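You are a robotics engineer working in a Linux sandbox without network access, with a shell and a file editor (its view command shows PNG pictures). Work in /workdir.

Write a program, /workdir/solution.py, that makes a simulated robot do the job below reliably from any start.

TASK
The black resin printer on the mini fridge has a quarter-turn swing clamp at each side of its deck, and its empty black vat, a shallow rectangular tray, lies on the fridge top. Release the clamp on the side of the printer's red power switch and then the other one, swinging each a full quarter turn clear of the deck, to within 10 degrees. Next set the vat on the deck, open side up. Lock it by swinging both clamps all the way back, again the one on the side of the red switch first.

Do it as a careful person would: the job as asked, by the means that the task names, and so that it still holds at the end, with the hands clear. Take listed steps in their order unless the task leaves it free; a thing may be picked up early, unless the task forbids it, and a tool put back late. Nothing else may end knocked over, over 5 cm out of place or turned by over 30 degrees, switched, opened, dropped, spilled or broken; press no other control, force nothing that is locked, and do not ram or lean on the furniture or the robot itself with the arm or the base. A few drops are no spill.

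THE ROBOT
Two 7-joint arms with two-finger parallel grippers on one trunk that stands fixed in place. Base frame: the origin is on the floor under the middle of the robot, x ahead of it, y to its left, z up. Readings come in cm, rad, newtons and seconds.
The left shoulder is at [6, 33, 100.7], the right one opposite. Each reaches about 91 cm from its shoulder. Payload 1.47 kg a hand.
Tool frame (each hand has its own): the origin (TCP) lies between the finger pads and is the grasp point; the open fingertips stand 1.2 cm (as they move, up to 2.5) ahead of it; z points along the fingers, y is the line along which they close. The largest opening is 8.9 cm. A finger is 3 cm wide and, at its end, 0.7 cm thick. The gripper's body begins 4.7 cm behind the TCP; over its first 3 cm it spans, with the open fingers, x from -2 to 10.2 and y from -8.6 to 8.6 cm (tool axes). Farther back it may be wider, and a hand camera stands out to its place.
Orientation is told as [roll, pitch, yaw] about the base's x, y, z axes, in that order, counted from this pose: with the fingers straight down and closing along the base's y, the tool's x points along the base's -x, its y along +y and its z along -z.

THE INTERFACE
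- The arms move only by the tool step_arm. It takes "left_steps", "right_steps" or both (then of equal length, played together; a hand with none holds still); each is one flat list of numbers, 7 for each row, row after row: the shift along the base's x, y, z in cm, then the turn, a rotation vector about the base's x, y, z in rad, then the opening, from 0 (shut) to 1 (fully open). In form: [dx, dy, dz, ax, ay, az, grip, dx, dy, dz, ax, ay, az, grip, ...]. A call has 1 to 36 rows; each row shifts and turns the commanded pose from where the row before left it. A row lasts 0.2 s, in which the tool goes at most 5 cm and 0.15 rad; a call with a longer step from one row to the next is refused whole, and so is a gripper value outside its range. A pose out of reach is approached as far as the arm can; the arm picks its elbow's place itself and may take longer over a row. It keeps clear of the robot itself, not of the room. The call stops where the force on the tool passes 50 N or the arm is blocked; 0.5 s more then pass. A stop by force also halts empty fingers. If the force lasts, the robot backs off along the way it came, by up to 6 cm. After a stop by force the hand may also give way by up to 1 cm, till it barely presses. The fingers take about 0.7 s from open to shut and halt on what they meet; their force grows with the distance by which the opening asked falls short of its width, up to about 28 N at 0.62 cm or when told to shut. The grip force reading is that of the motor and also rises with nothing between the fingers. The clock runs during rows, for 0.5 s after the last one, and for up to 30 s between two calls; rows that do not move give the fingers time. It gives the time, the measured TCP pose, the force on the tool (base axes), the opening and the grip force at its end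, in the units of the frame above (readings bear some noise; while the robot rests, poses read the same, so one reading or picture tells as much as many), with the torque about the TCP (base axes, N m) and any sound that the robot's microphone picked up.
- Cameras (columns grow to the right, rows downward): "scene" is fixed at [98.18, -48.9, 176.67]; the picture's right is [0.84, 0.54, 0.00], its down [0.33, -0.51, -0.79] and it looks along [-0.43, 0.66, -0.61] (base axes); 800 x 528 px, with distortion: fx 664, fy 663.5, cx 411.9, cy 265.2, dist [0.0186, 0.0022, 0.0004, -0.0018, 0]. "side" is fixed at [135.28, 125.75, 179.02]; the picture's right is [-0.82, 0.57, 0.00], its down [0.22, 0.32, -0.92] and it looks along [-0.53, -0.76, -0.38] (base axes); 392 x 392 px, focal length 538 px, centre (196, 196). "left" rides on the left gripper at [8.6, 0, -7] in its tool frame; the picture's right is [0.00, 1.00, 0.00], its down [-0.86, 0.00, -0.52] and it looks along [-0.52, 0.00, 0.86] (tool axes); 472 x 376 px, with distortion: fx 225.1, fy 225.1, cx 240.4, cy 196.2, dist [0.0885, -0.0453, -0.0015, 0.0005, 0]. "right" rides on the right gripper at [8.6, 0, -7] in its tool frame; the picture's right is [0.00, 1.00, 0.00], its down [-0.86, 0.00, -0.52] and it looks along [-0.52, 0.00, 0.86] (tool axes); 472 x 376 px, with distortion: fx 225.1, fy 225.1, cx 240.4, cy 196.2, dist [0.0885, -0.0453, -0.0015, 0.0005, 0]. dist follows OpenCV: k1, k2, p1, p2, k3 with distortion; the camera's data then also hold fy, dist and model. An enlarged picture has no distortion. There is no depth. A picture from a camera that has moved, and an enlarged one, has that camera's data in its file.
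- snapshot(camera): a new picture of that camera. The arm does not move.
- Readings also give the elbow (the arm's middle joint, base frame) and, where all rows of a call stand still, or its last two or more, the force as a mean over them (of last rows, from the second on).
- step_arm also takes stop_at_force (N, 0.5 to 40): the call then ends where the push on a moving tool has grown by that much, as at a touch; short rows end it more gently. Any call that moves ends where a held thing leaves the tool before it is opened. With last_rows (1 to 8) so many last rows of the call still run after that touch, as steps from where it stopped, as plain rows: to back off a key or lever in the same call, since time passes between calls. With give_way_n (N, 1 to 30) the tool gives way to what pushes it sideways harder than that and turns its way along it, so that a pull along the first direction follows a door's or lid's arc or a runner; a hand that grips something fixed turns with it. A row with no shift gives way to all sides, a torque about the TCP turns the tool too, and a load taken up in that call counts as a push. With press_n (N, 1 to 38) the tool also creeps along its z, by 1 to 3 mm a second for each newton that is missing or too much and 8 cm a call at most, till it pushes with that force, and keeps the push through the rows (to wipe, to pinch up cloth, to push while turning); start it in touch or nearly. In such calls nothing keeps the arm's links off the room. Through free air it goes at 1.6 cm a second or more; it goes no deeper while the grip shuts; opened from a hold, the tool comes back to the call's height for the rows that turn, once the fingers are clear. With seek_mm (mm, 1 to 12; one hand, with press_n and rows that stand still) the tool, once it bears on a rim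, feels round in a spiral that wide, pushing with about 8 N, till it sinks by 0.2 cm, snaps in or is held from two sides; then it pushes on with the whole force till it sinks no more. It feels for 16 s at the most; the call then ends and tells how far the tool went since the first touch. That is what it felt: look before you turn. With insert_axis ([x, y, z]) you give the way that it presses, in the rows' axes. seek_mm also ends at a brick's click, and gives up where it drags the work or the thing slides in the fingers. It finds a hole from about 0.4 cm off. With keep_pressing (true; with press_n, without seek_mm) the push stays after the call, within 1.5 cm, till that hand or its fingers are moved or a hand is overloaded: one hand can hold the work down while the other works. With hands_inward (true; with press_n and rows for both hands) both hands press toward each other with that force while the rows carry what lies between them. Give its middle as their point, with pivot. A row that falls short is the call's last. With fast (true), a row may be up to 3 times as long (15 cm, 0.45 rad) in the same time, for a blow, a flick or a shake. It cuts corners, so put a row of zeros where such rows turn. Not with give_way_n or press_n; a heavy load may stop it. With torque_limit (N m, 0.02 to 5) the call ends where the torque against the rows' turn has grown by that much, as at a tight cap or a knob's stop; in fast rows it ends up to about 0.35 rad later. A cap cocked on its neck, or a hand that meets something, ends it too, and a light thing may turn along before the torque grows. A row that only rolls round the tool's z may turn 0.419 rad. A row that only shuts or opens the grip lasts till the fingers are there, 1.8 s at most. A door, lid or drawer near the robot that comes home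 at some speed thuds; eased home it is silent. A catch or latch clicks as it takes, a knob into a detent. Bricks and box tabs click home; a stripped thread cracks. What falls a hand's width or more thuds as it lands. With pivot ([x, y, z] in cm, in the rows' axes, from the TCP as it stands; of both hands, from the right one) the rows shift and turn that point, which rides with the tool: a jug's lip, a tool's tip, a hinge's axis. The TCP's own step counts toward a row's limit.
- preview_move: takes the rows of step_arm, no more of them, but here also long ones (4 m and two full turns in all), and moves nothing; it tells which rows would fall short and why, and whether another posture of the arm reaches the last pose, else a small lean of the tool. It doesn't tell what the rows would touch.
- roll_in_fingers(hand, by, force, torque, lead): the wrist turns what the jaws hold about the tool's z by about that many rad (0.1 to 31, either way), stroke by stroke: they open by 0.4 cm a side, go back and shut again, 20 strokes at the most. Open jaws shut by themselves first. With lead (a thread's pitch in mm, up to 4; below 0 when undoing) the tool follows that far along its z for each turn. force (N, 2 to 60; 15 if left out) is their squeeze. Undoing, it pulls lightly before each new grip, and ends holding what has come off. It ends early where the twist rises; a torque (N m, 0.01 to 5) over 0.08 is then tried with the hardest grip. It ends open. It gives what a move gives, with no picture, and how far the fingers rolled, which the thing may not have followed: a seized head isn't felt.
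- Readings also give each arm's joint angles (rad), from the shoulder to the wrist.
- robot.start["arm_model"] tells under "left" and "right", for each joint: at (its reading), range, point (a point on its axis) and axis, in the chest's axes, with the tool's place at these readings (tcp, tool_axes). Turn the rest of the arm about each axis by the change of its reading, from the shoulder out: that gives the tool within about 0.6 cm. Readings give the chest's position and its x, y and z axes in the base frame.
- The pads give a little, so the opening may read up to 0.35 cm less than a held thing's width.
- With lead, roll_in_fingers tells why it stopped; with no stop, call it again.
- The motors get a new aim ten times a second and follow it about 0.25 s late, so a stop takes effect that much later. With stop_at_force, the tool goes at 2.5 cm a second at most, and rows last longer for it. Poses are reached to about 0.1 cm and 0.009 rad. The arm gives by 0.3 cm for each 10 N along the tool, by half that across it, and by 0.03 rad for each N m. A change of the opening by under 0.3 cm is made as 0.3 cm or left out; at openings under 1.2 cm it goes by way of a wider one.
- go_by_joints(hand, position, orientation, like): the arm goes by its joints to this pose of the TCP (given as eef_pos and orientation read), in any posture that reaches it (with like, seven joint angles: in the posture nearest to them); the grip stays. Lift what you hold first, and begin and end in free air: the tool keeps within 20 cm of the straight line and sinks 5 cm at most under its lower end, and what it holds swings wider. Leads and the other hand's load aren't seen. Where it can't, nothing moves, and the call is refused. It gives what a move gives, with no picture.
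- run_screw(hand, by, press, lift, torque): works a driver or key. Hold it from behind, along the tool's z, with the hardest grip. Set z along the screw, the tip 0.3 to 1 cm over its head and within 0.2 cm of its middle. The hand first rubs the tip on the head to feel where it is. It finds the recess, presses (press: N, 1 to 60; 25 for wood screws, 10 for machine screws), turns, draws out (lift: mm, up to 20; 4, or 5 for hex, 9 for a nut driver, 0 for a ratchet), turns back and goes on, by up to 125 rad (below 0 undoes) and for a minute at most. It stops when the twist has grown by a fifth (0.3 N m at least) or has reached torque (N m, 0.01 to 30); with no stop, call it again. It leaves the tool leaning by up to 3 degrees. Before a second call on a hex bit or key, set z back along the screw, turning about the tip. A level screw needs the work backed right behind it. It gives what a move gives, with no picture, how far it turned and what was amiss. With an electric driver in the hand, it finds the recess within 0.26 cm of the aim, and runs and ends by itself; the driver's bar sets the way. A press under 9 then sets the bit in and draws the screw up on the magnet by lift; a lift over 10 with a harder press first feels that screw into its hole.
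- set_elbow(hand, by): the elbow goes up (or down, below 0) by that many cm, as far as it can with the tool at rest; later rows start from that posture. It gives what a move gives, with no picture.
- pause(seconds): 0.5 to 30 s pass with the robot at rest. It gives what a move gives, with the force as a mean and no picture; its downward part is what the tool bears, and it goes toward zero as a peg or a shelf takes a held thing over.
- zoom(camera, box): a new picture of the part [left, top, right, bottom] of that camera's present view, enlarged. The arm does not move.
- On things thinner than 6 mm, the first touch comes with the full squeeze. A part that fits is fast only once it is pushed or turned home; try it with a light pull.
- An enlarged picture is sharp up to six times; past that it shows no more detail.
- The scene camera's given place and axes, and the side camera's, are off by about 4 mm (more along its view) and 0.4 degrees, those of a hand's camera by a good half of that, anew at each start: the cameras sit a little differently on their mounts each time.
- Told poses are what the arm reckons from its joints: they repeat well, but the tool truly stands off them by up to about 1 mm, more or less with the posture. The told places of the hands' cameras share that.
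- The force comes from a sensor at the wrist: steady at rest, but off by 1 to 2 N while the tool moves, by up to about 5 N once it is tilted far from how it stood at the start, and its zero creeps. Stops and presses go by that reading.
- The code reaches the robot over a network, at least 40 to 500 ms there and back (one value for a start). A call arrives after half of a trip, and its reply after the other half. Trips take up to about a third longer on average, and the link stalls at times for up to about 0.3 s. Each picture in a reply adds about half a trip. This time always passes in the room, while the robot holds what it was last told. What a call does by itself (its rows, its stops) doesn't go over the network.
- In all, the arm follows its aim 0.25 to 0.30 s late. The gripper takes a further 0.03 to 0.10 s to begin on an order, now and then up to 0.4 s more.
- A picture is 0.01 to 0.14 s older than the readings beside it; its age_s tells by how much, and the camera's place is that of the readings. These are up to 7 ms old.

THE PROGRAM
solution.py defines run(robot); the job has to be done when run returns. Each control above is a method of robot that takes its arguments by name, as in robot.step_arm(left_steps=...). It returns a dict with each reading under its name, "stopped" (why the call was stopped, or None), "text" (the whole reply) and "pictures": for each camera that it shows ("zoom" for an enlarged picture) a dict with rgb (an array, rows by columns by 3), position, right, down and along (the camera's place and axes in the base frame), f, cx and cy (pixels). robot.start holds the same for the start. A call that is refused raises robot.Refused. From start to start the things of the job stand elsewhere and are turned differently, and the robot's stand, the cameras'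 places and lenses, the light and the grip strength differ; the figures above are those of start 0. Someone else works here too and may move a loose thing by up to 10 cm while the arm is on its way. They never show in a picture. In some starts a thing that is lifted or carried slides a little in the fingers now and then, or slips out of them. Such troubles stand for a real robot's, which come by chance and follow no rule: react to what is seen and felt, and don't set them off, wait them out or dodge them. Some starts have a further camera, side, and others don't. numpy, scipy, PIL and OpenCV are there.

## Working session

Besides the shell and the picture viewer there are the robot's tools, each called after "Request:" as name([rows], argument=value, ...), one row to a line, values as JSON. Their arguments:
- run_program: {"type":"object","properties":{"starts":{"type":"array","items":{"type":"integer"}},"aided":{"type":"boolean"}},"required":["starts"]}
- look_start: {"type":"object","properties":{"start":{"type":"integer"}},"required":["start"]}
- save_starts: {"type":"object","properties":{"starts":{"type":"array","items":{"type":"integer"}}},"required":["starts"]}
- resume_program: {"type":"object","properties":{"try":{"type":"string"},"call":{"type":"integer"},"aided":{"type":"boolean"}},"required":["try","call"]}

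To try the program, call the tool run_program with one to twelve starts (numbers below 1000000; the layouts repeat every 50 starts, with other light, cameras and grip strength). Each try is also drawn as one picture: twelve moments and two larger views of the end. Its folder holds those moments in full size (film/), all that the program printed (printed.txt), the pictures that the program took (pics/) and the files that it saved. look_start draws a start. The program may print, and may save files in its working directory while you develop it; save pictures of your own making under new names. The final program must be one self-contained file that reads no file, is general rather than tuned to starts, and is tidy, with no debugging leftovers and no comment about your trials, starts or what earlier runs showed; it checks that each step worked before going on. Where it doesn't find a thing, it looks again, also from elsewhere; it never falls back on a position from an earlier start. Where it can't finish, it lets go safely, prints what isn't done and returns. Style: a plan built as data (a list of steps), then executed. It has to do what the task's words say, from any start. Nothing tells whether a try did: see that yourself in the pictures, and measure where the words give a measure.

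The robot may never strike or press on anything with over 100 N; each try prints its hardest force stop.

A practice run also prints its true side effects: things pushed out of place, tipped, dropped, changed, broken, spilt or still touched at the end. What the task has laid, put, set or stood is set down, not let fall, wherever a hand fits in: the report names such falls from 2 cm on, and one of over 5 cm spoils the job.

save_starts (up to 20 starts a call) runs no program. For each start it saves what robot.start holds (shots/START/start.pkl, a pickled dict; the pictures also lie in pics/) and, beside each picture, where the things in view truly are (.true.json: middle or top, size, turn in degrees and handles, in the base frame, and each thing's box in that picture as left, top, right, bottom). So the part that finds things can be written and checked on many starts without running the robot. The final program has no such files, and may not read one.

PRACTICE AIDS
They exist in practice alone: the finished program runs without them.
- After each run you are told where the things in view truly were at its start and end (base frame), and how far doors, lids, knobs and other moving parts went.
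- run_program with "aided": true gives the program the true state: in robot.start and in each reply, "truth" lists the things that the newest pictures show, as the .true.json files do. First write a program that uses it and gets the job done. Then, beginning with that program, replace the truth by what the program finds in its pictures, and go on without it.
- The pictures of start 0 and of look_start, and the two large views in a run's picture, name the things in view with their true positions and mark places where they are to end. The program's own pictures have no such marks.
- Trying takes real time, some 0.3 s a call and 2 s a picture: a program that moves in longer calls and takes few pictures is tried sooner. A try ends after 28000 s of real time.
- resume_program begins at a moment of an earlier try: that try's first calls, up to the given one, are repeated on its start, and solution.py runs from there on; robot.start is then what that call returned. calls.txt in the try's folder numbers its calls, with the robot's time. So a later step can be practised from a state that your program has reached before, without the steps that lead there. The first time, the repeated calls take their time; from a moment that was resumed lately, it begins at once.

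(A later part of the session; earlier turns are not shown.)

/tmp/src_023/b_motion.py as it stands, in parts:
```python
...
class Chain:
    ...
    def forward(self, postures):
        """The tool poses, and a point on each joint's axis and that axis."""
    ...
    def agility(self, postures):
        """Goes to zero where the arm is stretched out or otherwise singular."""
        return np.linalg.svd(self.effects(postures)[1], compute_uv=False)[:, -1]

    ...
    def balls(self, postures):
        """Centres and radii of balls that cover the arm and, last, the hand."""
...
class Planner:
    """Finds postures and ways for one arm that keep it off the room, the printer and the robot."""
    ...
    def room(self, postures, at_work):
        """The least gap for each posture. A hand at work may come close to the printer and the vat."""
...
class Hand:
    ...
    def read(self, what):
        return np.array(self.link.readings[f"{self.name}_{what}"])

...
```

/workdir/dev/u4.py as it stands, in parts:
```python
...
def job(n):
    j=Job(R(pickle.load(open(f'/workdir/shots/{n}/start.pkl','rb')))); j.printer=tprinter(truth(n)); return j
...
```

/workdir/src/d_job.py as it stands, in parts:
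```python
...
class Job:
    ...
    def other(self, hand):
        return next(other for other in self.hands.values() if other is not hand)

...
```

```bash
cd /workdir && cat src/c_view.py
```

```text
# ---------------------------------------------------------------- pictures

class View:
    """A picture with its camera; error is how the camera sits off its told pose."""

    def __init__(self, picture, error=np.zeros(6)):
        self.rgb = np.asarray(picture["rgb"], np.float32)
        self.told = shift(*picture["position"])
        axes = np.transpose([picture["right"], picture["down"], picture["along"]])
        self.told[:3, :3] = Rotation.from_matrix(axes).as_matrix()
        self.pose = self.told @ nudge(error)
        self.focal = np.array([picture["f"], picture.get("fy", picture["f"])])
        self.centre = np.array([picture["cx"], picture["cy"]]) - 0.5
        self.lens = np.array(picture.get("dist", np.zeros(5)), float)

    def project(self, points, pose=None):
        local = place(invert(self.pose if pose is None else pose), points)
        x, y = np.moveaxis(local[..., :2] / np.maximum(local[..., 2:], 1e-3), -1, 0)
        k1, k2, p1, p2, k3 = self.lens
        r = np.minimum(x * x + y * y, 2.2)
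        scale = 1 + r * (k1 + r * (k2 + r * k3))
        bent = [x * scale + 2 * p1 * x * y + p2 * (r + 2 * x * x), y * scale + 2 * p2 * x * y + p1 * (r + 2 * y * y)]
        return np.stack(bent, -1) * self.focal + self.centre

    def colours(self):
        return np.moveaxis(gaussian_filter(self.rgb, (0.8, 0.8, 0)), -1, 0)


def sample(image, pixels):
    """The image's values at the pixels; zero outside it."""
    return map_coordinates(image, [pixels[..., 1], pixels[..., 0]], order=1)


def normals(lines):
    """The unit normals along lines of pixels."""
    along = np.gradient(lines, axis=-2)
    return along[..., ::-1] * [-1, 1] / (np.linalg.norm(along, axis=-1, keepdims=True) + 1e-9)


def grid(*axes):
    return np.stack(np.meshgrid(*axes, indexing="ij"), -1)


def looks_purple(view, points):
    red, green, blue = view.colours()
    purple = (blue - green > 0.14 * blue + 6) & (red - green > 0.02 * blue)
    return sample(purple.astype(float), view.project(points)) > 0.5


def spot_printer(views):
    """The printer's rough pose, from the purple patch that is most like its screen, or None."""
    cell, corner = 0.2, np.array([30, -55])
    plane = grid(corner[0] + cell * np.arange(450), corner[1] + cell * np.arange(550), [DECK_HEIGHT])[:, :, 0]
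    best, least = None, 0.45
    for view in views:
        mask = looks_purple(view, plane).astype(np.uint8)
        for outline in cv2.findContours(mask.T.copy(), cv2.RETR_EXTERNAL, cv2.CHAIN_APPROX_SIMPLE)[0]:
            middle, sides, angle = cv2.minAreaRect(outline)
            halves = (np.sort(sides) + 1) * cell / 2
            filled = cv2.contourArea(outline) / (sides[0] * sides[1] + 1)
            mismatch = np.abs(np.log(halves / SCREEN)).sum() + (1 - filled) / 2
            if mismatch < least:
                x, y = corner + cell * np.array(middle)
                bearing = np.degrees(np.arctan2(y, x))
                angle += 90 * (sides[0] > sides[1])
                best, least = shift(x, y, DECK_HEIGHT) @ turn("z", bearing + half_turned(angle - bearing)), mismatch
    return best


def fit_printer(views, rough):
    """The printer's pose and the camera's error, from the screen's edges in one hand's views, or None."""
    corners = np.array([[-1, -1, 0], [1, -1, 0], [1, 1, 0], [-1, 1, 0]]) * [*SCREEN, 0]
    border = np.linspace(corners, np.roll(corners, -1, 0), 28, axis=1)[:, 2:-2]
    outward = np.array([[0, -1, 0], [1, 0, 0], [0, 1, 0], [-1, 0, 0]])[:, None]
    tints = [blue - green for _, green, blue in (view.colours() for view in views)]

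    def posed(guess):
        return rough @ shift(*guess[:2]) @ turn("z", guess[2])

    def pixels(view, guess, points):
        return view.project(place(posed(guess), points), view.told @ nudge(guess[4:]))

    def find_edges(view, tint, reach):
        offsets = np.linspace(-reach, reach, 81)
        profiles = sample(tint, pixels(view, guess, border[:, :, None] + offsets[:, None] * outward[:, None]))
        fall = -np.gradient(profiles, axis=-1)
        peak = np.maximum(fall.max(-1), 1e-6)
        fall = np.maximum(fall - 0.4 * peak[..., None], 1e-9)
        edges = border + (fall @ offsets / fall.sum(-1))[..., None] * outward
        return pixels(view, guess, edges), normals(pixels(view, guess, border)), np.minimum(peak / np.median(peak), 1)

    def misses(guess):
        drawn = np.array([pixels(view, guess, border + guess[3] * outward) for view in views])
        return ((drawn - found) * across).sum(-1)

    def weighted(guess):
        return np.r_[(misses(guess) * weights).ravel(), 2.5 * guess[3:] / usual[3:]]

    # x, y and yaw; the blur's widening of the screen; the camera's shift and turn
    usual = np.array([1, 1, 3, 0.03, 0.25, 0.25, 0.4, 0.004, 0.004, 0.004])
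    guess = np.zeros(10)
    for reach in (1.2, 0.6, 0.3, 0.25):
        found, across, strength = map(np.array, zip(*(find_edges(*pair, reach) for pair in zip(views, tints))))
        for tolerance in (8 * reach, 4 * reach, 2.5 * reach):
            weights = strength ** 2 / np.hypot(1, misses(guess) / tolerance)
            guess = least_squares(weighted, guess, method="lm", x_scale=usual).x
    agreeing = (np.abs(misses(guess)) < 1).mean((1, 2))
    return (posed(guess), guess[4:]) if agreeing.min() > 0.55 else None


def switch_side(view, printer):
    """The side of the printer's front that bears the red switch, or None."""
    panel = grid([PANEL], np.linspace(-9, 9, 73), np.linspace(-15, -3, 49)).reshape(-1, 3)
    red, green, blue = view.colours()
    is_red = (red > 1.5 * np.maximum(green, blue) + 12) & (green < 1.6 * blue + 10)
    hits = panel[sample(is_red.astype(float), view.project(place(printer, panel))) > 0.5]
    return int(np.sign(np.median(hits[:, 1]))) if len(hits) > 15 else None


def vat_outline(eyes, count):
    """For each eye and wall, points along the rim's far edge, its shoulder and the wall's foot."""
    lines = np.empty((len(eyes), 4, 3, count, 3))
    for wall, (axis, sign) in enumerate(((0, 1), (0, -1), (1, 1), (1, -1))):
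        rim = np.array([sign * (VAT[axis] - VAT_WALL / 2), VAT[2] - 0.25])
        sight = eyes[:, [axis, 2]] - rim
        toward = np.where(sight[:, :1] > 0, 1, -1)
        across = toward * sight[:, ::-1] * [1, -1] / np.linalg.norm(sight, axis=1, keepdims=True)
        foot = [rim[0], VAT_FLOOR] + toward * [VAT_WALL / 2, 0]
        section = np.stack([rim - across * VAT_WALL / 2, rim + across * VAT_WALL / 3, foot], 1)
        lines[:, wall, :, :, axis], lines[:, wall, :, :, 2] = section[..., :1], section[..., 1:]
        lines[:, wall, :, :, 1 - axis] = np.linspace(-1, 1, count) * (VAT[1 - axis] - 1.2)
    return lines


def vat_lines(view, poses, count):
    """The vat's outline at each pose, in its own frame and in the picture."""
    axes, origins = poses[:, :3, :3], poses[:, :3, 3]
    outline = vat_outline(np.einsum("nij,ni->nj", axes, view.pose[:3, 3] - origins), count)
    points = outline.reshape(len(poses), -1, 3) @ axes.transpose(0, 2, 1) + origins[:, None]
    return outline, view.project(points).reshape(len(poses), 4, 3, count, 2)


def edge_match(view, poses, blur, count):
    """How clearly the view shows an edge along each quarter of each line, from 0 to 1; blur is in cm."""
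    sigma = max(0.8, blur * view.focal[0] / np.linalg.norm(poses[:, :3, 3].mean(0) - view.pose[:3, 3]))
    shade = np.log(view.rgb.mean(2) + 12)
    slopes = [sigma * gaussian_filter(shade, sigma, order=order) for order in ((0, 1), (1, 0))]
    steps = []
    for batch in np.array_split(poses, len(poses) // 4000 + 1):
        lines = vat_lines(view, batch, count)[1]
        across = normals(lines)
        across *= np.sign(((lines[:, :, 0] - lines[:, :, 1]) * across[:, :, 1]).sum(-1))[:, :, None, :, None]
        step = sample(slopes[0], lines) * across[..., 0] + sample(slopes[1], lines) * across[..., 1]
        step = step.reshape(len(batch), 4, 3, 4, -1).mean(-1)
        step[:, :, 1] = np.maximum(step[:, :, 1], 0)    # a rim is brighter than the wall below it
        steps.append(np.abs(step))
    return np.concatenate(steps) / (np.concatenate(steps) + 0.12)


def fit_vat(view, guess, spread, held=False):
    """The vat's pose near the guess, and how clearly its faintest wall in view shows there.

    The spread tells how far the guess may be off, in cm and degrees along the vat's axes.
    Of a held vat, the fingers hide the front wall but for its far end.
    """
    (outline,), (lines,) = vat_lines(view, guess[None], 24)
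    shown = ((lines > 6) & (lines < np.array(view.rgb.shape[1::-1]) - 7)).all(-1)
    if held:
        shown &= outline[..., 1] < np.where(outline[..., 0] < 0, -3.6, 6)
    trust = shown.reshape(4, 3, 4, -1).all(-1) * np.array([[1], [0.7], [0.4]])
    walls = trust.any((1, 2))
    if walls.sum() < 3:
        return guess, 0

    def support(poses, blur):
        return (edge_match(view, poses, blur, 24) * trust)[:, walls].sum((2, 3))

    chance = np.random.default_rng(0)
    spread = np.r_[spread[:3], np.radians(spread[3:])]
    middle, scatter = np.zeros(6), np.diag(spread ** 2)
    for blur in np.geomspace(0.25, 0.03, 10):
        changes = chance.multivariate_normal(middle, scatter, 400)
        merit = support(guess @ nudge(changes), blur).sum(1) / trust.sum() - 0.004 * ((changes / spread) ** 2).sum(1)
        best = changes[np.argsort(merit)[-25:]]
        middle, scatter = best.mean(0), 1.5 * np.cov(best.T) + 0.1 * scatter
    pose = guess @ nudge(middle)
    return pose, (support(pose[None], 0.08)[0] / trust[walls].sum((1, 2))).min()


def search_vat(view, frame, xs, ys, yaws, spread):
    """The likeliest of the vat's poses on a grid in the frame, fitted, and how clearly it shows."""
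    places = grid(xs, ys, [0], [0], [0], np.radians(yaws)).reshape(-1, 6)
    merit = edge_match(view, frame @ nudge(places), 0.3, 8).mean((1, 2, 3))
    found = []
    for _ in range(5):
        best = places[merit.argmax()]
        found.append(fit_vat(view, frame @ nudge(best), spread))
        merit[np.linalg.norm((places - best) * [1, 1, 0, 0, 0, 8], axis=1) < 1.3] = 0
    return max(found, key=lambda fit: fit[1])
```

```bash
cd /workdir && cat src/d_job.py
```

```text
# ---------------------------------------------------------------- grips

def at_wall(lean, azimuth):
    """The tool at the middle of the vat's front wall, in the vat frame."""
    return shift(VAT_WALL / 2 - VAT[0], 0, VAT[2] + 0.6) @ pointing(lean, azimuth)


WALL_GRIP = at_wall(47, -90)     # fits in between the left clamp and the build plate


def at_knob(side, angle, back=0.8, height=5.7, inward=0.0):
    """The tool at a clamp's knob, turned about the pivot by the angle."""
    pivot = shift(0, side * CLAMP_OFFSET, height)
    return pivot @ turn("z", -side * angle) @ shift(-back, -side * inward) @ pointing(79, 0)


def clamp_span(clamp_angle, hand_angle):
    """How wide a clamp's knob and tongue are together between the fingers."""
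    slant = np.radians(clamp_angle - hand_angle)
    return KNOB_WIDTH / 2 + max(KNOB_WIDTH / 2, TONGUE[0] * np.cos(slant) + TONGUE[1] * abs(np.sin(slant)))


def at_tongue(side, angle, span, height=5.14):
    """The tool low enough to take the tongue along with the knob; the catch needs this firmer grip."""
    return at_knob(side, angle, 1.2, height, (span - KNOB_WIDTH) / 2)


def before_clamp(side, angle):
    """The way up to a clamp from the free air."""
    return [at_knob(side, angle, 17, 8), at_knob(side, angle, 4.5)]


def sweep(first, last):
    return np.linspace(first, last, int(abs(last - first) / 6) + 2)


def tipped(x, z, angle):
    """The vat with its front lower edge at x and z and its back raised by the angle."""
    return shift(x, 0, z) @ turn("y", -angle) @ shift(VAT[0])


def on_deck(vat):
    return vat[2, 3] > FRIDGE_TOP / 4


def seated(vat):
    return (np.abs(vat[:3, 3]) < [0.42, 0.33, 0.27]).all() and abs(heading(vat)) < 2.5 and tilt(vat) < 1.8


def alike(vat, other):
    change = invert(vat) @ other
    return np.abs(change[:3, 3]).max() < 0.5 and abs(heading(change)) < 3


def vat_route(vat, tip):
    """Poses of a vat in the hand, leg by leg. The deck is reached only with the vat tipped."""
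    over_fridge = [shift(-18, 0, -10), tipped(-23.5, CARRY_HEIGHT, CARRY_TIP)]
    leave = [tipped(-VAT[0], 3.5, tip + 4), tipped(-16, 4, CARRY_TIP)]
    if on_deck(vat):
        reach = [leave[1], vat @ leave[0], vat @ tipped(-VAT[0], 0, tip)]
        lift, stations = [vat @ tipped(-VAT[0], CARRY_HEIGHT, CARRY_TIP)], [-VAT[0]]
    else:
        nearest = place(vat, [[VAT[0], VAT[1], 0], [VAT[0], -VAT[1], 0]])[:, 0].max()
        off_controls = min(0, PANEL - 2 - nearest)
        reach = [shift(z=9) @ vat, shift(z=4) @ vat, vat]
        lift = [shift(off_controls, 0, z) @ vat for z in (0.3, 3)] + over_fridge
        stations = [-11, -VAT[0]]
    return {"reach": reach, "lift": lift, "enter": [tipped(x, CARRY_HEIGHT, CARRY_TIP) for x in stations],
            "lower": [tipped(-VAT[0], 0, angle) for angle in (CARRY_TIP, tip)], "leave": leave}


def shunt_route(vat):
    """Poses that take the vat to a handy place on the fridge top, turning it well clear of the printer."""
    handy = shift(-19, 6, FRIDGE_TOP)
    clear = shift(-2.5, 0, 2) @ handy
    return {"reach": [shift(z=z) @ vat for z in (9, 4, 0)],
            "carry": [shift(-1, 0, 2) @ vat, shift(*(clear - vat)[:3, 3]) @ vat, clear, shift(z=2) @ handy],
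            "lower": [shift(z=-0.8) @ handy], "leave": [shift(z=9) @ handy]}


def tool_poses(route, grip):
    return [pose @ grip for leg in route.values() for pose in leg]


# ---------------------------------------------------------------- the job

class Job:
    """The steps of the job. Poses are in the printer frame; the left hand looks and carries."""

    def __init__(self, robot):
        self.link = Link(robot)
        self.hands = {name: Hand(self.link, name) for name in ("left", "right")}
        self.hand = self.hands["left"]
        self.chance = np.random.default_rng(0)
        self.printer = self.switch = None
        self.hold = None             # the tool in the vat frame, while it holds the vat

    # Getting about

    def other(self, hand):
        return next(other for other in self.hands.values() if other is not hand)

    def planner(self, hand, other_at_home=False):
        other = self.other(hand)
        posture = other.home if other_at_home else other.posture
        return Planner(hand.chain, self.printer, other.chain.balls(posture[None]), self.chance)

    def here(self, hand):
        return invert(self.printer) @ hand.aim

    def go(self, hand, poses, **options):
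        return hand.move([self.printer @ pose for pose in poses], **options)

    def travel(self, hand, posture):
        planner = self.planner(hand)
        if planner.room(hand.posture[None], at_work=False)[0] < planner.MARGIN:
            was_home = hand.at_home
            self.go(hand, [shift(-7) @ self.here(hand)])
            if was_home:
                hand.home = hand.posture
        return hand.travel(posture, planner)

    def begin(self, options):
        """Bring a hand to the start of the first way that it can follow; options are (hand, poses, result)."""
        for limit in (8.5, 8.5, 14):
            for hand, poses, result in options:
                poses, other = [self.printer @ pose for pose in poses], self.other(hand)
                posture, cost = self.planner(hand, other_at_home=True).best_posture(hand.posture, poses)
                if (cost < limit and (other.at_home or self.travel(other, other.home)) and self.travel(hand, posture)
                        and self.planner(hand).rehearse(hand.posture[None], poses)[0] < limit + 0.5):
                    return result
        raise Unfinished("no arm reaches the place")

    def look(self, target, views, box=None):
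        self.begin([(self.hand, [self.hand.looking(target, *view)], None) for view in views])
        if self.hand.opening < FULL_OPENING - 0.5:
            self.hand.grip(FULL_OPENING)
        return self.hand.picture(box)

    # Finding things

    def overviews(self):
        """All cameras' pictures, then new ones with the hand's camera turned this way and that."""
        cameras, start = self.link.robot.start["pictures"], self.hand.aim
        if self.printer is None:
            yield [View(picture) for picture in cameras.values()]
        for yaw in (0, -25, 20):
            if yaw and self.printer is None:
                pose = turn("yz", [-15, yaw]) @ start
                pose[:3, 3] = start[:3, 3] + [-4, 0, 8]
                self.hand.move([pose])
            yield [View(self.link.call("snapshot", camera=name)["pictures"][name]) for name in cameras]

    def find_printer(self):
        for overview in self.overviews():
            rough = spot_printer(overview)
            if rough is None:
                continue
            self.printer = rough
            front = self.look((0, 0, 0), DECK_VIEWS[0])
            views = [self.hand.picture(ZOOM)] + [self.look((0, 0, 0), choices, ZOOM) for choices in DECK_VIEWS[1:]]
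            closer = spot_printer(views)
            fit = None if closer is None else fit_printer(views, closer)
            if fit:
                self.printer, self.hand.camera_error = fit
                self.switch = self.switch or switch_side(front, self.printer)
                return
        raise Unfinished("the printer's deck is not to be seen")

    def find_switch(self):
        for views in FRIDGE_VIEWS:
            self.switch = self.switch or switch_side(self.look((-17, 0, -13), views), self.printer)
        if not self.switch:
            raise Unfinished("the red switch is not to be seen")

    def seek_on_fridge(self, attempt):
        flat = (0.4, 0.4, 0.03, 0.2, 0.2, 3)
        view = self.look((-19, 0, -15), FRIDGE_VIEWS[attempt])
        vat, _ = search_vat(view, self.printer @ shift(z=FRIDGE_TOP), np.arange(-28, -14, 0.5),
                            np.arange(-18, 21, 0.5), np.arange(-90, 90, 5), flat)
        view = self.look((invert(self.printer) @ vat)[:3, 3], VAT_VIEWS[attempt], ZOOM)
        near = np.arange(-3.2, 3.3, 0.4)
        vat, clarity = search_vat(view, vat, near, near, np.arange(-16, 17, 4), flat)
        vat = invert(self.printer) @ vat
        return shift(*vat[:2, 3], FRIDGE_TOP) @ turn("z", half_turned(heading(vat))), clarity

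    def seek_on_deck(self, attempt):
        view = self.look((0, 0, 1), SEAT_VIEWS[attempt], ZOOM)
        front_of_screen = grid([-3.5, -3], np.linspace(-5, 5, 11), [0])
        if looks_purple(view, place(self.printer, front_of_screen)).mean() > 0.5:
            return None, 0
        vat, clarity = search_vat(view, self.printer, np.arange(-8.4, 2, 0.35), np.arange(-1.4, 1.5, 0.35),
                                  np.arange(-12, 13, 3), (0.4, 0.4, 0.3, 1.5, 2, 3))
        return invert(self.printer) @ vat, clarity

    def find_vat(self, deck_first):
        """The vat's pose, once it shows clearly or two looks from different places agree."""
        faint = []
        for attempt in range(2):
            for seek in (self.seek_on_deck, self.seek_on_fridge)[::1 if deck_first else -1]:
                vat, clarity = seek(attempt)
                if clarity > CLEAR_EDGE / 2:
                    if clarity > CLEAR_EDGE or any(alike(vat, other) for other in faint):
                        return vat
                    faint.append(vat)
        raise Unfinished("the vat is not to be seen with its open side up")

    # The clamps

    def reach_clamp(self, side, goal):
        """Bring open fingers around a clamp's knob; gives the hand and its arc, or None if it is not there."""
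        options = []
        for name, *arc in CLAMP_ARCS[side]:
            first, last = arc if goal == RELEASED else arc[::-1]
            turning = [at_knob(side, angle) for angle in np.linspace(first, last, 4)]
            poses = before_clamp(side, first) + turning + before_clamp(side, last)[::-1]
            options.append((self.hands[name], poses, (self.hands[name], first, last)))
        hand, first, last = self.begin(options)
        hand.opening = AJAR
        if (self.go(hand, before_clamp(side, first)[1:], stride=2)
                and self.go(hand, [at_knob(side, first)], stride=0.5, stop_at_force=6)):
            found = abs(hand.grip(0) - KNOB_WIDTH) < 0.4
            hand.grip(AJAR)
            if found:
                return hand, first, last
        self.go(hand, before_clamp(side, first)[::-1])
        return None

    def turn_open(self, hand, side, first, last):
        """Take the open fingers around the knob from one angle to another."""
        self.go(hand, [at_knob(side, angle) for angle in sweep(first, last)], stride=1)

    def turn_knob(self, hand, side, first, last):
        hand.grip(0)
        self.go(hand, [at_knob(side, angle) for angle in sweep(first, last)])
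        hand.grip(AJAR)

    def feels_released(self, hand, side, angle):
        """Low fingers shut as far as on the knob alone only if the tongue points to the front."""
        self.go(hand, [at_tongue(side, angle, clamp_span(RELEASED, angle), 4.8)], stride=0.5)
        width = hand.grip(0)
        hand.grip(AJAR)
        return KNOB_WIDTH - 0.4 < width < clamp_span(RELEASED - 6, angle) + 0.06

    def release_clamp(self, which):
        side = which * self.switch
        reached = self.reach_clamp(side, RELEASED)
        if not reached:
            self.find_printer()
            reached = self.reach_clamp(side, RELEASED)
        if not reached:
            raise Unfinished("the fingers don't find the clamp")
        hand, first, last = reached
        out_of_catch = [at_tongue(side, angle, clamp_span(LOCKED, first)) for angle in sweep(first, last)]
        self.go(hand, out_of_catch[:1], stride=0.5)
        hand.grip(0)
        self.go(hand, out_of_catch)
        hand.grip(AJAR)
        strokes, angle, front = int(np.ceil(1.2 * RELEASED / (last - first))) - 1, last, np.clip(6, first, last)
        for _ in range(4):
            for _ in range(strokes):
                self.turn_open(hand, side, angle, first)
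                self.turn_knob(hand, side, first, last)
                angle = last
            self.turn_open(hand, side, angle, front)
            released, angle, strokes = self.feels_released(hand, side, front), front, 1
            if released:
                break
        self.leave_clamp(hand, side, angle, first, last)
        if not released:
            raise Unfinished("the clamp does not swing clear")

    def lock_clamp(self, which):
        side = which * self.switch
        reached = self.reach_clamp(side, LOCKED) or self.reach_clamp(side, LOCKED)
        if not reached:
            raise Unfinished("the fingers don't find the clamp")
        hand, first, last = reached
        clicks = self.link.clicks
        self.turn_knob(hand, side, first, last)
        for _ in range(int(np.ceil(1.1 * RELEASED / (first - last))) - 1):
            if self.link.clicks == clicks:
                self.turn_open(hand, side, last, first)
                self.turn_knob(hand, side, first, last)
        angle, start = last, min(first, 30)
        for _ in range(4):
            self.turn_open(hand, side, angle, start)
            angle = self.press_home(hand, side, sweep(start, max(last, start - 29)), clicks)
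            if self.link.clicks > clicks:
                break
        self.leave_clamp(hand, side, angle, first, last)
        if self.link.clicks == clicks:
            raise Unfinished("the clamp's catch does not click")

    def press_home(self, hand, side, angles, clicks):
        """Turn the clamp by its tongue till a little after the catch has clicked; gives the hand's angle."""
        span = clamp_span(LOCKED, angles[0])
        self.go(hand, [at_tongue(side, angles[0], span)], stride=0.5)
        hand.grip(0)
        for angle in angles[1:]:
            caught = self.link.clicks > clicks
            self.go(hand, [at_tongue(side, angle, span)], settle=1)
            if caught:
                break
        hand.grip(AJAR)
        return angle

    def leave_clamp(self, hand, side, angle, *ends):
        end = min(ends, key=lambda end: abs(end - angle))
        self.turn_open(hand, side, angle, end)
        self.go(hand, before_clamp(side, end)[::-1], stride=2)

    # The vat

    def carry(self, poses, **options):
        return self.go(self.hand, [pose @ self.hold for pose in poses], **options)

    def holds_vat(self):
        if abs(self.hand.width - VAT_WALL) > 0.4:
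            self.hold = None
        return self.hold is not None

    def follow_vat(self):
        """Look at the vat in the fingers and allow for any slide; tells whether it is still held."""
        if not self.holds_vat():
            return False
        view, expected = self.hand.picture(), self.hand.pose @ invert(self.hold)
        for spread in ((0.08, 0.2, 0.6, 1.5, 0.4, 0.4), (0.08, 1.2, 0.8, 6, 1, 0.6)):
            vat, clarity = fit_vat(view, expected, spread, held=True)
            if clarity > CLEAR_EDGE:
                slide = step_between(np.eye(4), invert(expected) @ vat)
                slide[np.abs(slide) < [np.inf, 0.35, 0.25, 0.07, np.inf, np.inf]] = 0
                self.hold = invert(nudge(slide)) @ self.hold
                break
        return self.holds_vat()

    def take_vat(self, vat, route, confirmed):
        """Grip the vat's front wall, unless a last look shows that it has been moved."""
        hand = self.hand
        hand.opening = AJAR
        if not self.go(hand, [route["reach"][1] @ WALL_GRIP], stride=1.5):
            return False
        seen, clarity = fit_vat(hand.picture(), self.printer @ vat, (0.4, 0.4, 0.05, 0.2, 0.2, 3), held=True)
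        if not confirmed and (clarity < CLEAR_EDGE or not alike(self.printer @ vat, seen)):
            return False
        if not self.go(hand, [route["reach"][2] @ WALL_GRIP], stride=0.4, stop_at_force=5):
            return False
        hand.grip(0)
        self.hold = WALL_GRIP
        return self.holds_vat()

    def bring_vat(self, route):
        """Carry the vat in between the clamps, backing out for another look where it meets something."""
        self.carry(route["lift"][:2], stride=0.7)
        for pose in route["lift"][2:]:
            if self.holds_vat():
                self.carry([pose], stride=1.5)
        stations = route["lift"][-1:] + route["enter"]
        for higher in (0, 0.4, 0.8):
            for here, there in zip(stations, stations[1:]):
                if not self.follow_vat():
                    return False
                if not self.carry([shift(z=higher) @ pose for pose in (here, there)], stride=0.5, stop_at_force=5):
                    break
            else:
                return self.follow_vat()
            if self.holds_vat():
                self.carry([shift(z=higher) @ stations[0]], stride=1)
        return False

    def lower_vat(self, route):
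        """Set the front edge down between the guides, again if it stops too high, and let the back down."""
        for aside in (0, 0.2, -0.2, 0):
            landing, flatter = (shift(y=aside) @ pose for pose in route["lower"])
            self.carry([shift(z=CARRY_HEIGHT) @ landing], stride=0.5)
            self.carry([shift(z=-0.8) @ landing], stride=0.15, stop_at_force=3)
            if not self.follow_vat():
                return
            if place(self.here(self.hand) @ invert(self.hold), [-VAT[0], 0, 0])[2] < GUIDE_HEIGHT:
                break
        self.hold = invert(landing) @ self.here(self.hand)
        self.carry([flatter], stride=0.5)
        self.ease_open(self.hand)

    def ease_open(self, hand):
        for opening in (1.3, 1.7, 2.4):
            hand.grip(opening)
        self.hold = None

    def put_vat_back(self):
        if on_deck(self.here(self.hand) @ invert(self.hold)):
            self.carry([tipped(-23.5, CARRY_HEIGHT + 0.5, CARRY_TIP)], stride=1)
        self.carry([shift(-18, 0, z) for z in (-10, FRIDGE_TOP + 3)], stride=1.5)
        self.carry([shift(-18, 0, FRIDGE_TOP - 0.8)], stride=0.2, stop_at_force=3)
        self.ease_open(self.hand)

    def leave_vat(self, route):
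        if self.holds_vat():
            self.put_vat_back()
        here = self.here(self.hand)
        if on_deck(here @ invert(WALL_GRIP)):
            up, out = (pose @ WALL_GRIP for pose in route["leave"])
            self.go(self.hand, [shift(min(0, here[0, 3] - up[0, 3]), here[1, 3]) @ up, out], stride=1.5)
        else:
            self.go(self.hand, [shift(z=max(0, FRIDGE_TOP + 13 - here[2, 3])) @ here], stride=1.5)

    def shunt_vat(self, vat):
        """Move a vat that lies awkwardly to a handy place, with whichever hand and grip reach it."""
        routes = [shunt_route(vat @ turn("z", angle)) for angle in (0, 180)]
        grips = [at_wall(lean, azimuth) for azimuth in (-90, 90) for lean in (47, 25, 0)]
        hand, route, grip = self.begin([(hand, tool_poses(route, grip), (hand, route, grip))
                                        for hand in self.hands.values() for route in routes for grip in grips])
        reach, carry, lower, leave = ([pose @ grip for pose in leg] for leg in route.values())
        hand.opening = AJAR
        if (self.go(hand, reach[1:2], stride=1.5) and self.go(hand, reach[2:], stride=0.4, stop_at_force=5)
                and abs(hand.grip(0) - VAT_WALL) < 0.4):
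            self.go(hand, carry, stride=0.5, stop_at_force=10)
            self.go(hand, [shift(z=(lower[0] - self.here(hand))[2, 3]) @ self.here(hand)], stride=0.2, stop_at_force=3)
        self.ease_open(hand)
        self.go(hand, [shift(z=(leave[0] - self.here(hand))[2, 3]) @ self.here(hand)], stride=1.5)

    def move_vat(self, vat, confirmed):
        """One try at setting the vat on the deck; tells whether it was last held over the deck."""
        routes = [vat_route(vat, tip) for tip in (4, 8, CARRY_TIP)]
        try:
            route = self.begin([(self.hand, tool_poses(route, WALL_GRIP), route) for route in routes])
        except Unfinished:
            if on_deck(vat):
                raise
            self.shunt_vat(vat)
            return False
        if self.take_vat(vat, route, confirmed) and self.bring_vat(route):
            self.lower_vat(route)
        over_deck = self.here(self.hand)[0, 3] > -16 and not self.holds_vat()
        self.leave_vat(route)
        return over_deck

    def set_vat(self):
        vat, confirmed = self.find_vat(deck_first=False), False
        for _ in range(8):
            before, vat = vat, self.find_vat(deck_first=self.move_vat(vat, confirmed))
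            if seated(vat):
                return
            confirmed = alike(vat, before)
        raise Unfinished("the vat does not sit between its guides")

    def let_go(self):
        """Put down what is held, open the fingers and back away from the printer."""
        if self.holds_vat():
            self.put_vat_back()
        for hand in self.hands.values():
            if self.printer is not None and not hand.at_home:
                hand.grip(max(hand.opening, AJAR))
                here = self.here(hand)
                self.go(hand, [shift(z=3) @ here, shift(-5, 0, 3) @ here], stride=0.5, stop_at_force=6)


SWITCH_SIDE, OTHER_SIDE = 1, -1
PLAN = [
    ("find the printer", Job.find_printer),
    ("find the red power switch", Job.find_switch),
    ("release the clamp on the switch's side", Job.release_clamp, SWITCH_SIDE),
    ("release the other clamp", Job.release_clamp, OTHER_SIDE),
    ("set the vat on the deck", Job.set_vat),
    ("lock the clamp on the switch's side", Job.lock_clamp, SWITCH_SIDE),
    ("lock the other clamp", Job.lock_clamp, OTHER_SIDE),
]


def run(robot):
    job = Job(robot)
    for index, (title, step, *arguments) in enumerate(PLAN):
        try:
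            step(job, *arguments)
        except (Unfinished, robot.Refused) as trouble:
            print(f"Stopped: {trouble}. Not done: {'; '.join(rest[0] for rest in PLAN[index:])}.")
            with suppress(robot.Refused):
                job.let_go()
            return
        print(f"Done: {title}.")
```

```bash
cd /workdir && ls runs | tail -40 && ls runs/*/calls.pkl && cat dev/u8.py dev/u4.py dev/wrap.py
```

```text
022_start1
022_start19
022_start2
022_start22
022_start24
022_start29
022_start4
022_start7
023_start10
023_start12
023_start13
023_start14
023_start15
023_start6
023_start8
023_start9
024_start16
024_start17
024_start18
024_start20
024_start21
024_start23
024_start25
024_start26
024_start28
025_start20
026_start20
027_start20
028_start20
029_start20
030_start20
031_start20
032_start20
033_start20
034_start0
034_start120
034_start27
034_start64
034_start67
034_start70
runs/025_start20/calls.pkl
runs/034_start0/calls.pkl
runs/034_start120/calls.pkl
runs/034_start27/calls.pkl
runs/034_start64/calls.pkl
runs/034_start67/calls.pkl
runs/034_start70/calls.pkl
__name__='x'
exec(open('/workdir/dev/u4.py').read())
j=job(20); pl=j.planner(j.hand,True)
a=np.array([-0.674, 0.826, 2.484, 1.876, -1.546, 1.93, 2.04]); b=np.array([0.089, -0.166, 0.798, 1.759, -1.375, 1.14, 2.14])
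for t in np.arange(0,2.01,0.125):
    q=(a+t*(b-a))[None]; T,P,_=pl.chain.forward(q); print(t,q[0],T[0,:3,3],P[0,3],'%.1f'%pl.room(q,False)[0])
C=pickle.load(open('runs/025_start20/calls.pkl','rb'))
q=None
for i,(c,k,o,P) in enumerate(C):
    if c=='go_by_joints':
        d=np.abs(np.array(o[k['hand']+'_joint angles'])-k['like']).max()
        if d>0.15: print(i,np.array(q),np.array(k['like']),np.array(o['left_joint angles']))
    q=o.get('left_joint angles',q)
exec(open('/workdir/dev/v.py').read())
exec(open('/workdir/src/d_job.py').read())
class R:
    Refused=Exception
    def __init__(s,st): s.start=st
def truth(n):
    T={}
    for f in glob.glob(f'/workdir/shots/{n}/pics/*.true.json'):
        j=json.load(open(f))
        for t in (j if isinstance(j,list) else j.get('things',[])): T[t['name']]=t
    return T
def job(n):
    j=Job(R(pickle.load(open(f'/workdir/shots/{n}/start.pkl','rb')))); j.printer=tprinter(truth(n)); return j
if __name__=='__main__':
  for n in map(int,sys.argv[1:]):
    j=job(n); pl=j.planner(j.hand,True); print(n,j.printer[:2,3],round(heading(j.printer)))
    for x,y in ((-19,-13),(-19,0),(-19,16),(-25,0)):
        out=[]
        for yaw in (-85,-60,-35,0,35,60,85):
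            vat=shift(x,y,FRIDGE_TOP)@turn('z',yaw); best=np.inf
            for tip in (4,12):
                r=vat_route(vat,tip); c=pl.best_posture(j.hand.posture,[j.printer@p@WALL_GRIP for l in r.values() for p in l])[1]
                best=min(best,c)
                if c<8.5: break
            out.append('%5.1f'%best)
        print('  ',(x,y),' '.join(out),flush=True)

# ---- development logging only
import pickle
LOG=[]; CALLS=[]; TT={}; J=[None]
def _p(*a): print(*a,end=' ')
def _f(x,n=1): return ','.join('%g'%(round(float(v),n)+0) for v in np.ravel(x))
_call=Link.call
def call(s,control,**k):
    o=_call(s,control,**k)
    for t in o.get('truth',[]): TT[t['name']]=t
    CALLS.append((control,{a:b for a,b in k.items() if 'steps' not in a},{a:b for a,b in o.items() if a not in('pictures','truth')},J[0].printer))
    if o.get('stopped'): _p('[%s]'%o['stopped'].split(':')[-1][:30].replace(' the force on the tool','').strip())
    elif 'out of reach' in o['text']: _p('[REACH]')
    if 'thud' in o['text']: _p('THUD')
    if 'click' in o['text']: _p('C')
    if control in('snapshot','zoom'): LOG.append(dict(pic=list(o['pictures'].values())[0],tool=J[0].hand.pose,printer=J[0].printer,ce=J[0].hand.camera_error,hold=J[0].hold,tag=J[0].tag,truth={k:v for k,v in TT.items() if 'vat' in k or 'deck' in k}))
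    return o
Link.call=call
def _err(a,b):
    d=invert(b)@a; return np.r_[d[:3,3],np.degrees(Rotation.from_matrix(d[:3,:3]).as_rotvec())]
def _ve(vat): return _f(place(invert(vat),TT['resin vat']['centre'])-[0,0,1.5]) if 'resin vat' in TT else ''
def _cl(side): return '%.0f'%TT[('left' if side==1 else 'right')+' vat clamp']['now'] if TT else ''
def wrap(name,after=None):
    old=getattr(Job,name)
    def f(s,*a,**k):
        tag=s.tag; s.tag=name; r=old(s,*a,**k); s.tag=tag
        if after: after(s,r,*a)
        return r
    setattr(Job,name,f)
wrap('find_printer',lambda s,r:_p('P',_f(place(invert(s.printer),TT['resin printer deck']['top'])[:2],2) if TT else '','cam',_f(s.hand.camera_error[:3])))
wrap('seek_on_fridge',lambda s,r,a:_p('\nfridge',_f(r[0][:2,3]),'%.0f c%.2f'%(heading(r[0]),r[1]),'e',_ve(s.printer@r[0])))
wrap('seek_on_deck',lambda s,r,a:_p('\ndeck',None if r[0] is None else (_f(r[0][:3,3],2)+' y%.1f t%.1f c%.2f e '%(heading(r[0]),tilt(r[0]),r[1])+_ve(s.printer@r[0]))))
wrap('reach_clamp',lambda s,r,side,goal:_p('\nS%d'%side,r and (r[0].name[0],r[1],r[2])))
wrap('turn_knob',lambda s,r,h,side,*a:_p(_cl(side)))
wrap('feels_released',lambda s,r,h,side,a:_p('feel',r,_cl(side)))
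wrap('press_home',lambda s,r,h,side,*a:_p('home',_cl(side)))
wrap('take_vat',lambda s,r,v,route,c:_p('take',r,'tip%.0f'%tilt(route['lower'][1]),'c%.2f'%CL[-1]))
wrap('follow_vat',lambda s,r:_p('<%s c%.2f h%.1f>'%(_f(_err(invert(s.hold),invert(WALL_GRIP))[1:4]),CL[-1],place(s.here(s.hand)@invert(s.hold),[-VAT[0],0,0])[2]) if r else 'LOST')); wrap('put_vat_back',lambda s,r:_p('PUTBACK')); wrap('bring_vat',lambda s,r,a:_p('bring',r))
CL=[0]; _fv=fit_vat
def fit_vat(*a,**k):
    r=_fv(*a,**k); CL.append(r[1]); return r
_grip=Hand.grip
def grip(s,o):
    F=s.read('wrist_force'); w=_grip(s,o); d=np.linalg.norm(s.read('wrist_force')-F)
    if o==0 and (w>1.42 or J[0].tag=='feels_released'): _p('w%.2f'%w)
    if d>7: _p('%.0fN'%d)
    return w
Hand.grip=grip
_tr=Hand.travel
def travel(s,*a):
    r=_tr(s,*a)
    if not r: _p('NOWAY')
    return r
Hand.travel=travel
def run(robot):
    job=J[0]=Job(robot); job.tag=''
    for t in robot.start.get('truth',[]): TT[t['name']]=t
    try:
        for title,step,*a in PLAN: getattr(job,step.__name__)(*a)
    except Unfinished as e: print('\nFAILED',title,e); job.let_go()
    finally: pickle.dump(LOG,open('log.pkl','wb')); pickle.dump(CALLS,open('calls.pkl','wb'))
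```

```bash
cd /workdir && cat > dev/u9.py <<'EOF'
__name__='x'
exec(open('/workdir/dev/u4.py').read())
np.set_printoptions(precision=2,suppress=True,linewidth=200)
j=job(20)
tot=0
for f in sorted(glob.glob('runs/*/calls.pkl')):
    C=pickle.load(open(f,'rb'))
    Q={}
    n=0
    for i,(c,k,o,P) in enumerate(C):
        if c=='go_by_joints' and k['hand'] in Q:
            n+=1
            h=k['hand']; q=np.array(o[h+'_joint angles']); d=np.abs(q-k['like']).max()
            if d>0.3:
                j.printer=P
                pl=Planner(j.hands[h].chain,P,j.other(j.hands[h]).chain.balls(np.array(Q['left' if h=='right' else 'right'])[None]),j.chance)
                line=np.linspace(Q[h],q,30)
                print(f.split('/')[1],i,h[0],'from',np.array(Q[h]),'like',np.array(k['like']),'got',q,'room %.1f'%pl.room(line,False).min(),'likeroom %.1f'%pl.room(np.array([k['like']]),False)[0],'elbow',j.hands[h].chain.forward(np.array([k['like']]))[1][0,3].round(0))
        for h in('left','right'):
            if h+'_joint angles' in o: Q[h]=o[h+'_joint angles']
    print(f,n)
EOF
python3 dev/u9.py
```

```text
025_start20 1 l from [ 0.66 -0.3  -0.15  1.23  0.28  2.03 -2.24] like [ 0.48 -0.45 -0.14  1.63  0.61  1.58 -1.99] got [-0.42 -0.48  0.34  1.59  0.97  1.85 -2.21] room 12.2 likeroom 16.1 elbow [ -1.  37. 129.]
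025_start20 55 l from [-1.64  0.82  2.    1.42 -1.67  0.28  1.85] like [-1.42  1.27  2.24  1.87 -1.79  0.61  2.1 ] got [-1.71  0.88  2.05  1.87 -1.47  0.17  2.15] room 11.8 likeroom 7.1 elbow [ 14.  59. 112.]
025_start20 56 l from [-1.71  0.88  2.05  1.87 -1.47  0.17  2.15] like [-1.21  1.71  2.45  2.33 -1.88  0.92  2.36] got [-1.94  0.94  2.27  2.29 -1.47 -0.03  2.52] room 7.9 likeroom 8.5 elbow [ 20.  59. 101.]
runs/025_start20/calls.pkl 56
034_start0 84 l from [-2.1   0.51  2.16  2.1  -2.06 -0.45  1.3 ] like [-1.96  0.64  2.09  2.09 -1.71 -0.15  0.83] got [-1.99  0.57  2.09  2.   -1.99 -0.21  1.17] room 14.4 likeroom 14.3 elbow [  4.  49. 126.]
runs/034_start0/calls.pkl 58
034_start120 120 l from [ 1.27 -0.87 -0.94  1.87  0.16  1.09 -1.28] like [ 1.72 -1.09 -1.23  1.84 -0.11  0.87 -0.98] got [ 1.61 -0.8  -1.32  1.82  0.34  0.91 -1.27] room 5.3 likeroom 5.3 elbow [ 15.  57. 116.]
runs/034_start120/calls.pkl 69
034_start27 93 l from [-1.32  1.02  2.03  2.44 -1.38 -0.04  0.29] like [-1.37  1.52  2.31  2.64 -1.34  0.42  0.04] got [-1.74  1.22  2.54  2.77 -0.14  0.06 -0.82] room 11.4 likeroom 9.3 elbow [ 16.  61. 106.]
034_start27 116 l from [-1.01  1.27  2.07  2.03 -0.93  1.03 -0.46] like [-1.19  1.49  2.45  2.02 -0.72  1.16 -0.86] got [-1.47  1.24  2.35  2.05 -0.32  0.98 -1.14] room 4.5 likeroom 8.4 elbow [ 20.  59. 107.]
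034_start27 117 l from [-1.47  1.24  2.35  2.05 -0.32  0.98 -1.14] like [-1.1   1.5   2.1   1.76 -0.8   1.   -0.54] got [-1.38  0.85  1.81  1.81  0.21  0.81 -1.17] room 3.6 likeroom 5.3 elbow [ 23.  57. 105.]
runs/034_start27/calls.pkl 61
034_start64 5 l from [ 1.03 -1.13 -0.71  2.29 -0.66  0.74 -0.41] like [ 1.07 -1.36 -0.79  2.59 -0.83  0.43  0.04] got [ 0.02 -0.45 -0.42  2.23 -1.89 -0.95  1.45] room 10.0 likeroom 8.3 elbow [ -4.  59. 110.]
034_start64 12 l from [ 1.33 -0.99 -1.03  1.91 -0.48  0.59 -0.49] like [ 1.68 -1.14 -1.18  1.82 -0.18  0.99 -0.94] got [ 1.52 -0.76 -1.31  1.81  0.35  1.03 -1.3 ] room 4.9 likeroom 4.8 elbow [ 14.  58. 115.]
034_start64 16 l from [ 1.4  -0.92 -1.08  1.76 -0.33  1.23 -0.57] like [ 1.48 -0.99 -0.83  1.88 -0.69  1.25 -0.08] got [ 1.16 -0.73 -0.81  1.92 -0.33  1.09 -0.33] room 7.3 likeroom 7.3 elbow [  8.  56. 120.]
034_start64 105 l from [ 1.59 -1.07 -0.74  2.15 -0.62  1.35 -0.49] like [ 1.47 -1.09 -0.92  1.95 -0.51  0.99 -0.25] got [ 1.29 -0.89 -0.93  1.97 -0.2   0.92 -0.46] room 6.1 likeroom 8.2 elbow [  8.  58. 117.]
034_start64 106 l from [ 1.29 -0.89 -0.93  1.97 -0.2   0.92 -0.46] like [ 1.54 -1.11 -1.05  1.93 -0.32  0.92 -0.59] got [ 1.25 -0.7  -1.07  1.94  0.32  0.92 -1.04] room 6.4 likeroom 6.4 elbow [ 10.  58. 116.]
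034_start64 107 l from [ 1.25 -0.7  -1.07  1.94  0.32  0.92 -1.04] like [ 1.61 -1.13 -1.18  1.92 -0.14  0.86 -0.94] got [ 1.46 -0.78 -1.25  1.9   0.38  0.9  -1.3 ] room 5.3 likeroom 5.2 elbow [ 12.  58. 115.]
034_start64 111 l from [ 1.31 -1.04 -1.23  2.12  0.17  0.77 -1.21] like [ 1.25 -1.5  -1.19  2.32 -0.36  0.64 -0.89] got [ 1.03 -0.99 -1.17  2.3   0.53  0.69 -1.54] room 8.4 likeroom 3.6 elbow [  1.  62. 105.]
runs/034_start64/calls.pkl 56
034_start67 5 l from [ 1.02 -1.12 -0.66  2.29 -0.7   0.73 -0.36] like [ 1.13 -1.35 -0.8   2.59 -0.89  0.42  0.1 ] got [ 0.05 -0.46 -0.4   2.24 -1.87 -0.93  1.45] room 10.2 likeroom 8.1 elbow [ -2.  60. 111.]
034_start67 52 l from [-1.84  0.9   2.6   1.93 -2.08  0.93  1.85] like [-2.09  1.19  2.76  2.21 -2.18  0.4   1.91] got [-1.26 -0.88  0.21  2.18 -0.92 -1.23  2.05] room -0.6 likeroom 10.2 elbow [ -5.  56. 116.]
034_start67 84 l from [-0.56  0.29  2.07  1.33 -1.55  2.15  1.69] like [-0.49  0.1   1.74  1.44 -1.7   1.74  1.7 ] got [-0.21 -0.04  1.3   1.43 -1.54  1.61  1.7 ] room 8.0 likeroom 8.3 elbow [ 10.  29. 130.]
034_start67 104 l from [ 1.44 -1.44 -0.76  2.7  -0.28  1.22 -0.66] like [ 1.73 -1.78 -0.63  2.85 -0.57  1.36 -0.16] got [ 1.32 -1.54 -0.51  2.88 -0.17  1.19 -0.55] room 7.4 likeroom 8.1 elbow [14. 62. 99.]
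034_start67 127 l from [ 1.54 -1.23 -0.84  2.28 -0.36  1.09 -0.76] like [ 1.25 -1.25 -0.71  2.33  0.03  1.21 -1.01] got [ 0.89 -0.99 -0.62  2.31  0.39  1.29 -1.34] room 8.4 likeroom 8.3 elbow [  1.  59. 114.]
034_start67 128 l from [ 0.89 -0.99 -0.62  2.31  0.39  1.29 -1.34] like [ 1.61 -1.15 -1.14  1.98 -0.16  0.82 -0.9 ] got [ 1.43 -0.78 -1.2   1.96  0.41  0.87 -1.3 ] room 5.1 likeroom 5.3 elbow [ 12.  59. 115.]
034_start67 132 l from [ 1.3  -1.07 -1.19  2.17  0.14  0.75 -1.17] like [ 1.25 -1.53 -1.18  2.38 -0.41  0.63 -0.83] got [ 1.04 -1.07 -1.13  2.38  0.43  0.63 -1.45] room 8.5 likeroom 3.6 elbow [  1.  62. 104.]
runs/034_start67/calls.pkl 77
034_start70 118 l from [ 1.53 -0.97 -0.97  2.06 -0.09  1.05 -0.74] like [ 1.41 -1.08 -0.89  1.96  0.06  1.32 -0.56] got [ 0.66 -0.49 -0.72  1.9   0.73  1.61 -1.11] room 6.9 likeroom 9.0 elbow [  6.  58. 117.]
034_start70 120 l from [ 1.02 -0.7  -0.89  1.87  0.43  1.38 -1.05] like [ 1.39 -0.93 -1.04  1.85  0.1   1.13 -0.98] got [ 1.17 -0.64 -1.07  1.83  0.48  1.22 -1.25] room 11.8 likeroom 11.5 elbow [  6.  55. 120.]
034_start70 121 l from [ 1.17 -0.64 -1.07  1.83  0.48  1.22 -1.25] like [ 1.75 -1.16 -1.2   1.83 -0.21  0.88 -0.91] got [ 1.56 -0.6  -1.39  1.8   0.6   0.99 -1.44] room 5.1 likeroom 5.3 elbow [ 16.  58. 114.]
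034_start70 128 l from [ 1.59 -0.99 -1.29  1.63 -0.83 -0.08  0.2 ] like [ 1.62 -0.99 -1.37  1.61 -1.35 -0.28  0.6 ] got [ 1.65 -0.63 -1.75  1.5  -1.33 -0.61  0.98] room 7.4 likeroom 9.2 elbow [ 12.  57. 118.]
034_start70 129 l from [ 1.65 -0.63 -1.75  1.5  -1.33 -0.61  0.98] like [ 1.65 -0.98 -1.45  1.6  -1.81 -0.49  0.96] got [ 1.65 -0.67 -1.73  1.63 -1.45 -0.77  0.89] room 9.2 likeroom 9.6 elbow [ 13.  57. 117.]
runs/034_start70/calls.pkl 68
```

```bash
cd /workdir && cat > dev/u10.py <<'EOF'
__name__='x'
exec(open('/workdir/dev/u4.py').read())
np.set_printoptions(precision=2,suppress=True,linewidth=200)
j=job(20)
D=[]
for f in sorted(glob.glob('runs/*/calls.pkl')):
    C=pickle.load(open(f,'rb'))
    Q={}
    for i,(c,k,o,P) in enumerate(C):
        if c=='go_by_joints' and k['hand']=='left' and 'left' in Q:
            q=np.array(o['left_joint angles']); l=np.array(k['like'])
            T,Pt,A=j.hand.chain.forward(np.array([Q['left'],l,q]))
            D.append(np.r_[np.abs(q-l).max(),l,Pt[1,3],Pt[2,3]-Pt[1,3],Pt[1,4],T[1,:3,3],j.hand.chain.agility(l[None])])
        for h in('left','right'):
            if h+'_joint angles' in o: Q[h]=o[h+'_joint angles']
D=np.array(D)
print(len(D),[(t,(D[:,0]>t).sum()) for t in (0.02,0.05,0.1,0.2,0.3,0.6,1)])
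names='q1 q2 q3 q4 q5 q6 q7 ex ey ez dex dey dez wx wy wz tx ty tz agil'.split()
import cv2
W=300
img=np.full((4*220,5*W,3),255,np.uint8)
for n,name in enumerate(names):
    x=D[:,n+1]; ox,oy=(n%5)*W,(n//5)*220
    for a,d in zip(x,D[:,0]):
        cv2.circle(img,(int(ox+10+(a-x.min())/(np.ptp(x))*(W-20)),int(oy+200-min(np.sqrt(d),1.5)/1.5*180)),2,(200,0,0),-1)
    cv2.putText(img,'%s %.2f..%.2f'%(name,x.min(),x.max()),(ox+5,oy+14),0,0.45,(0,0,0))
    cv2.rectangle(img,(ox,oy),(ox+W,oy+220),(0,0,0))
cv2.imwrite('dev/hops.png',img)
EOF
python3 dev/u10.py; sed -n 80,95p runs/024_start20/calls.txt | cut -c1-400
```

```text
445 [(0.02, np.int64(329)), (0.05, np.int64(175)), (0.1, np.int64(75)), (0.2, np.int64(33)), (0.3, np.int64(27)), (0.6, np.int64(12)), (1, np.int64(5))]
80 141.9 s step_arm
81 143.4 s step_arm
82 146.3 s step_arm
83 148.4 s go_by_joints
84 149.6 s go_by_joints
85 151.6 s go_by_joints
86 154.0 s go_by_joints
87 155.9 s go_by_joints
88 157.3 s go_by_joints
89 158.8 s go_by_joints
90 160.9 s go_by_joints
91 162.2 s go_by_joints
92 163.5 s go_by_joints
93 165.3 s step_arm
94 165.5 s snapshot
95 169.9 s go_by_joints
```

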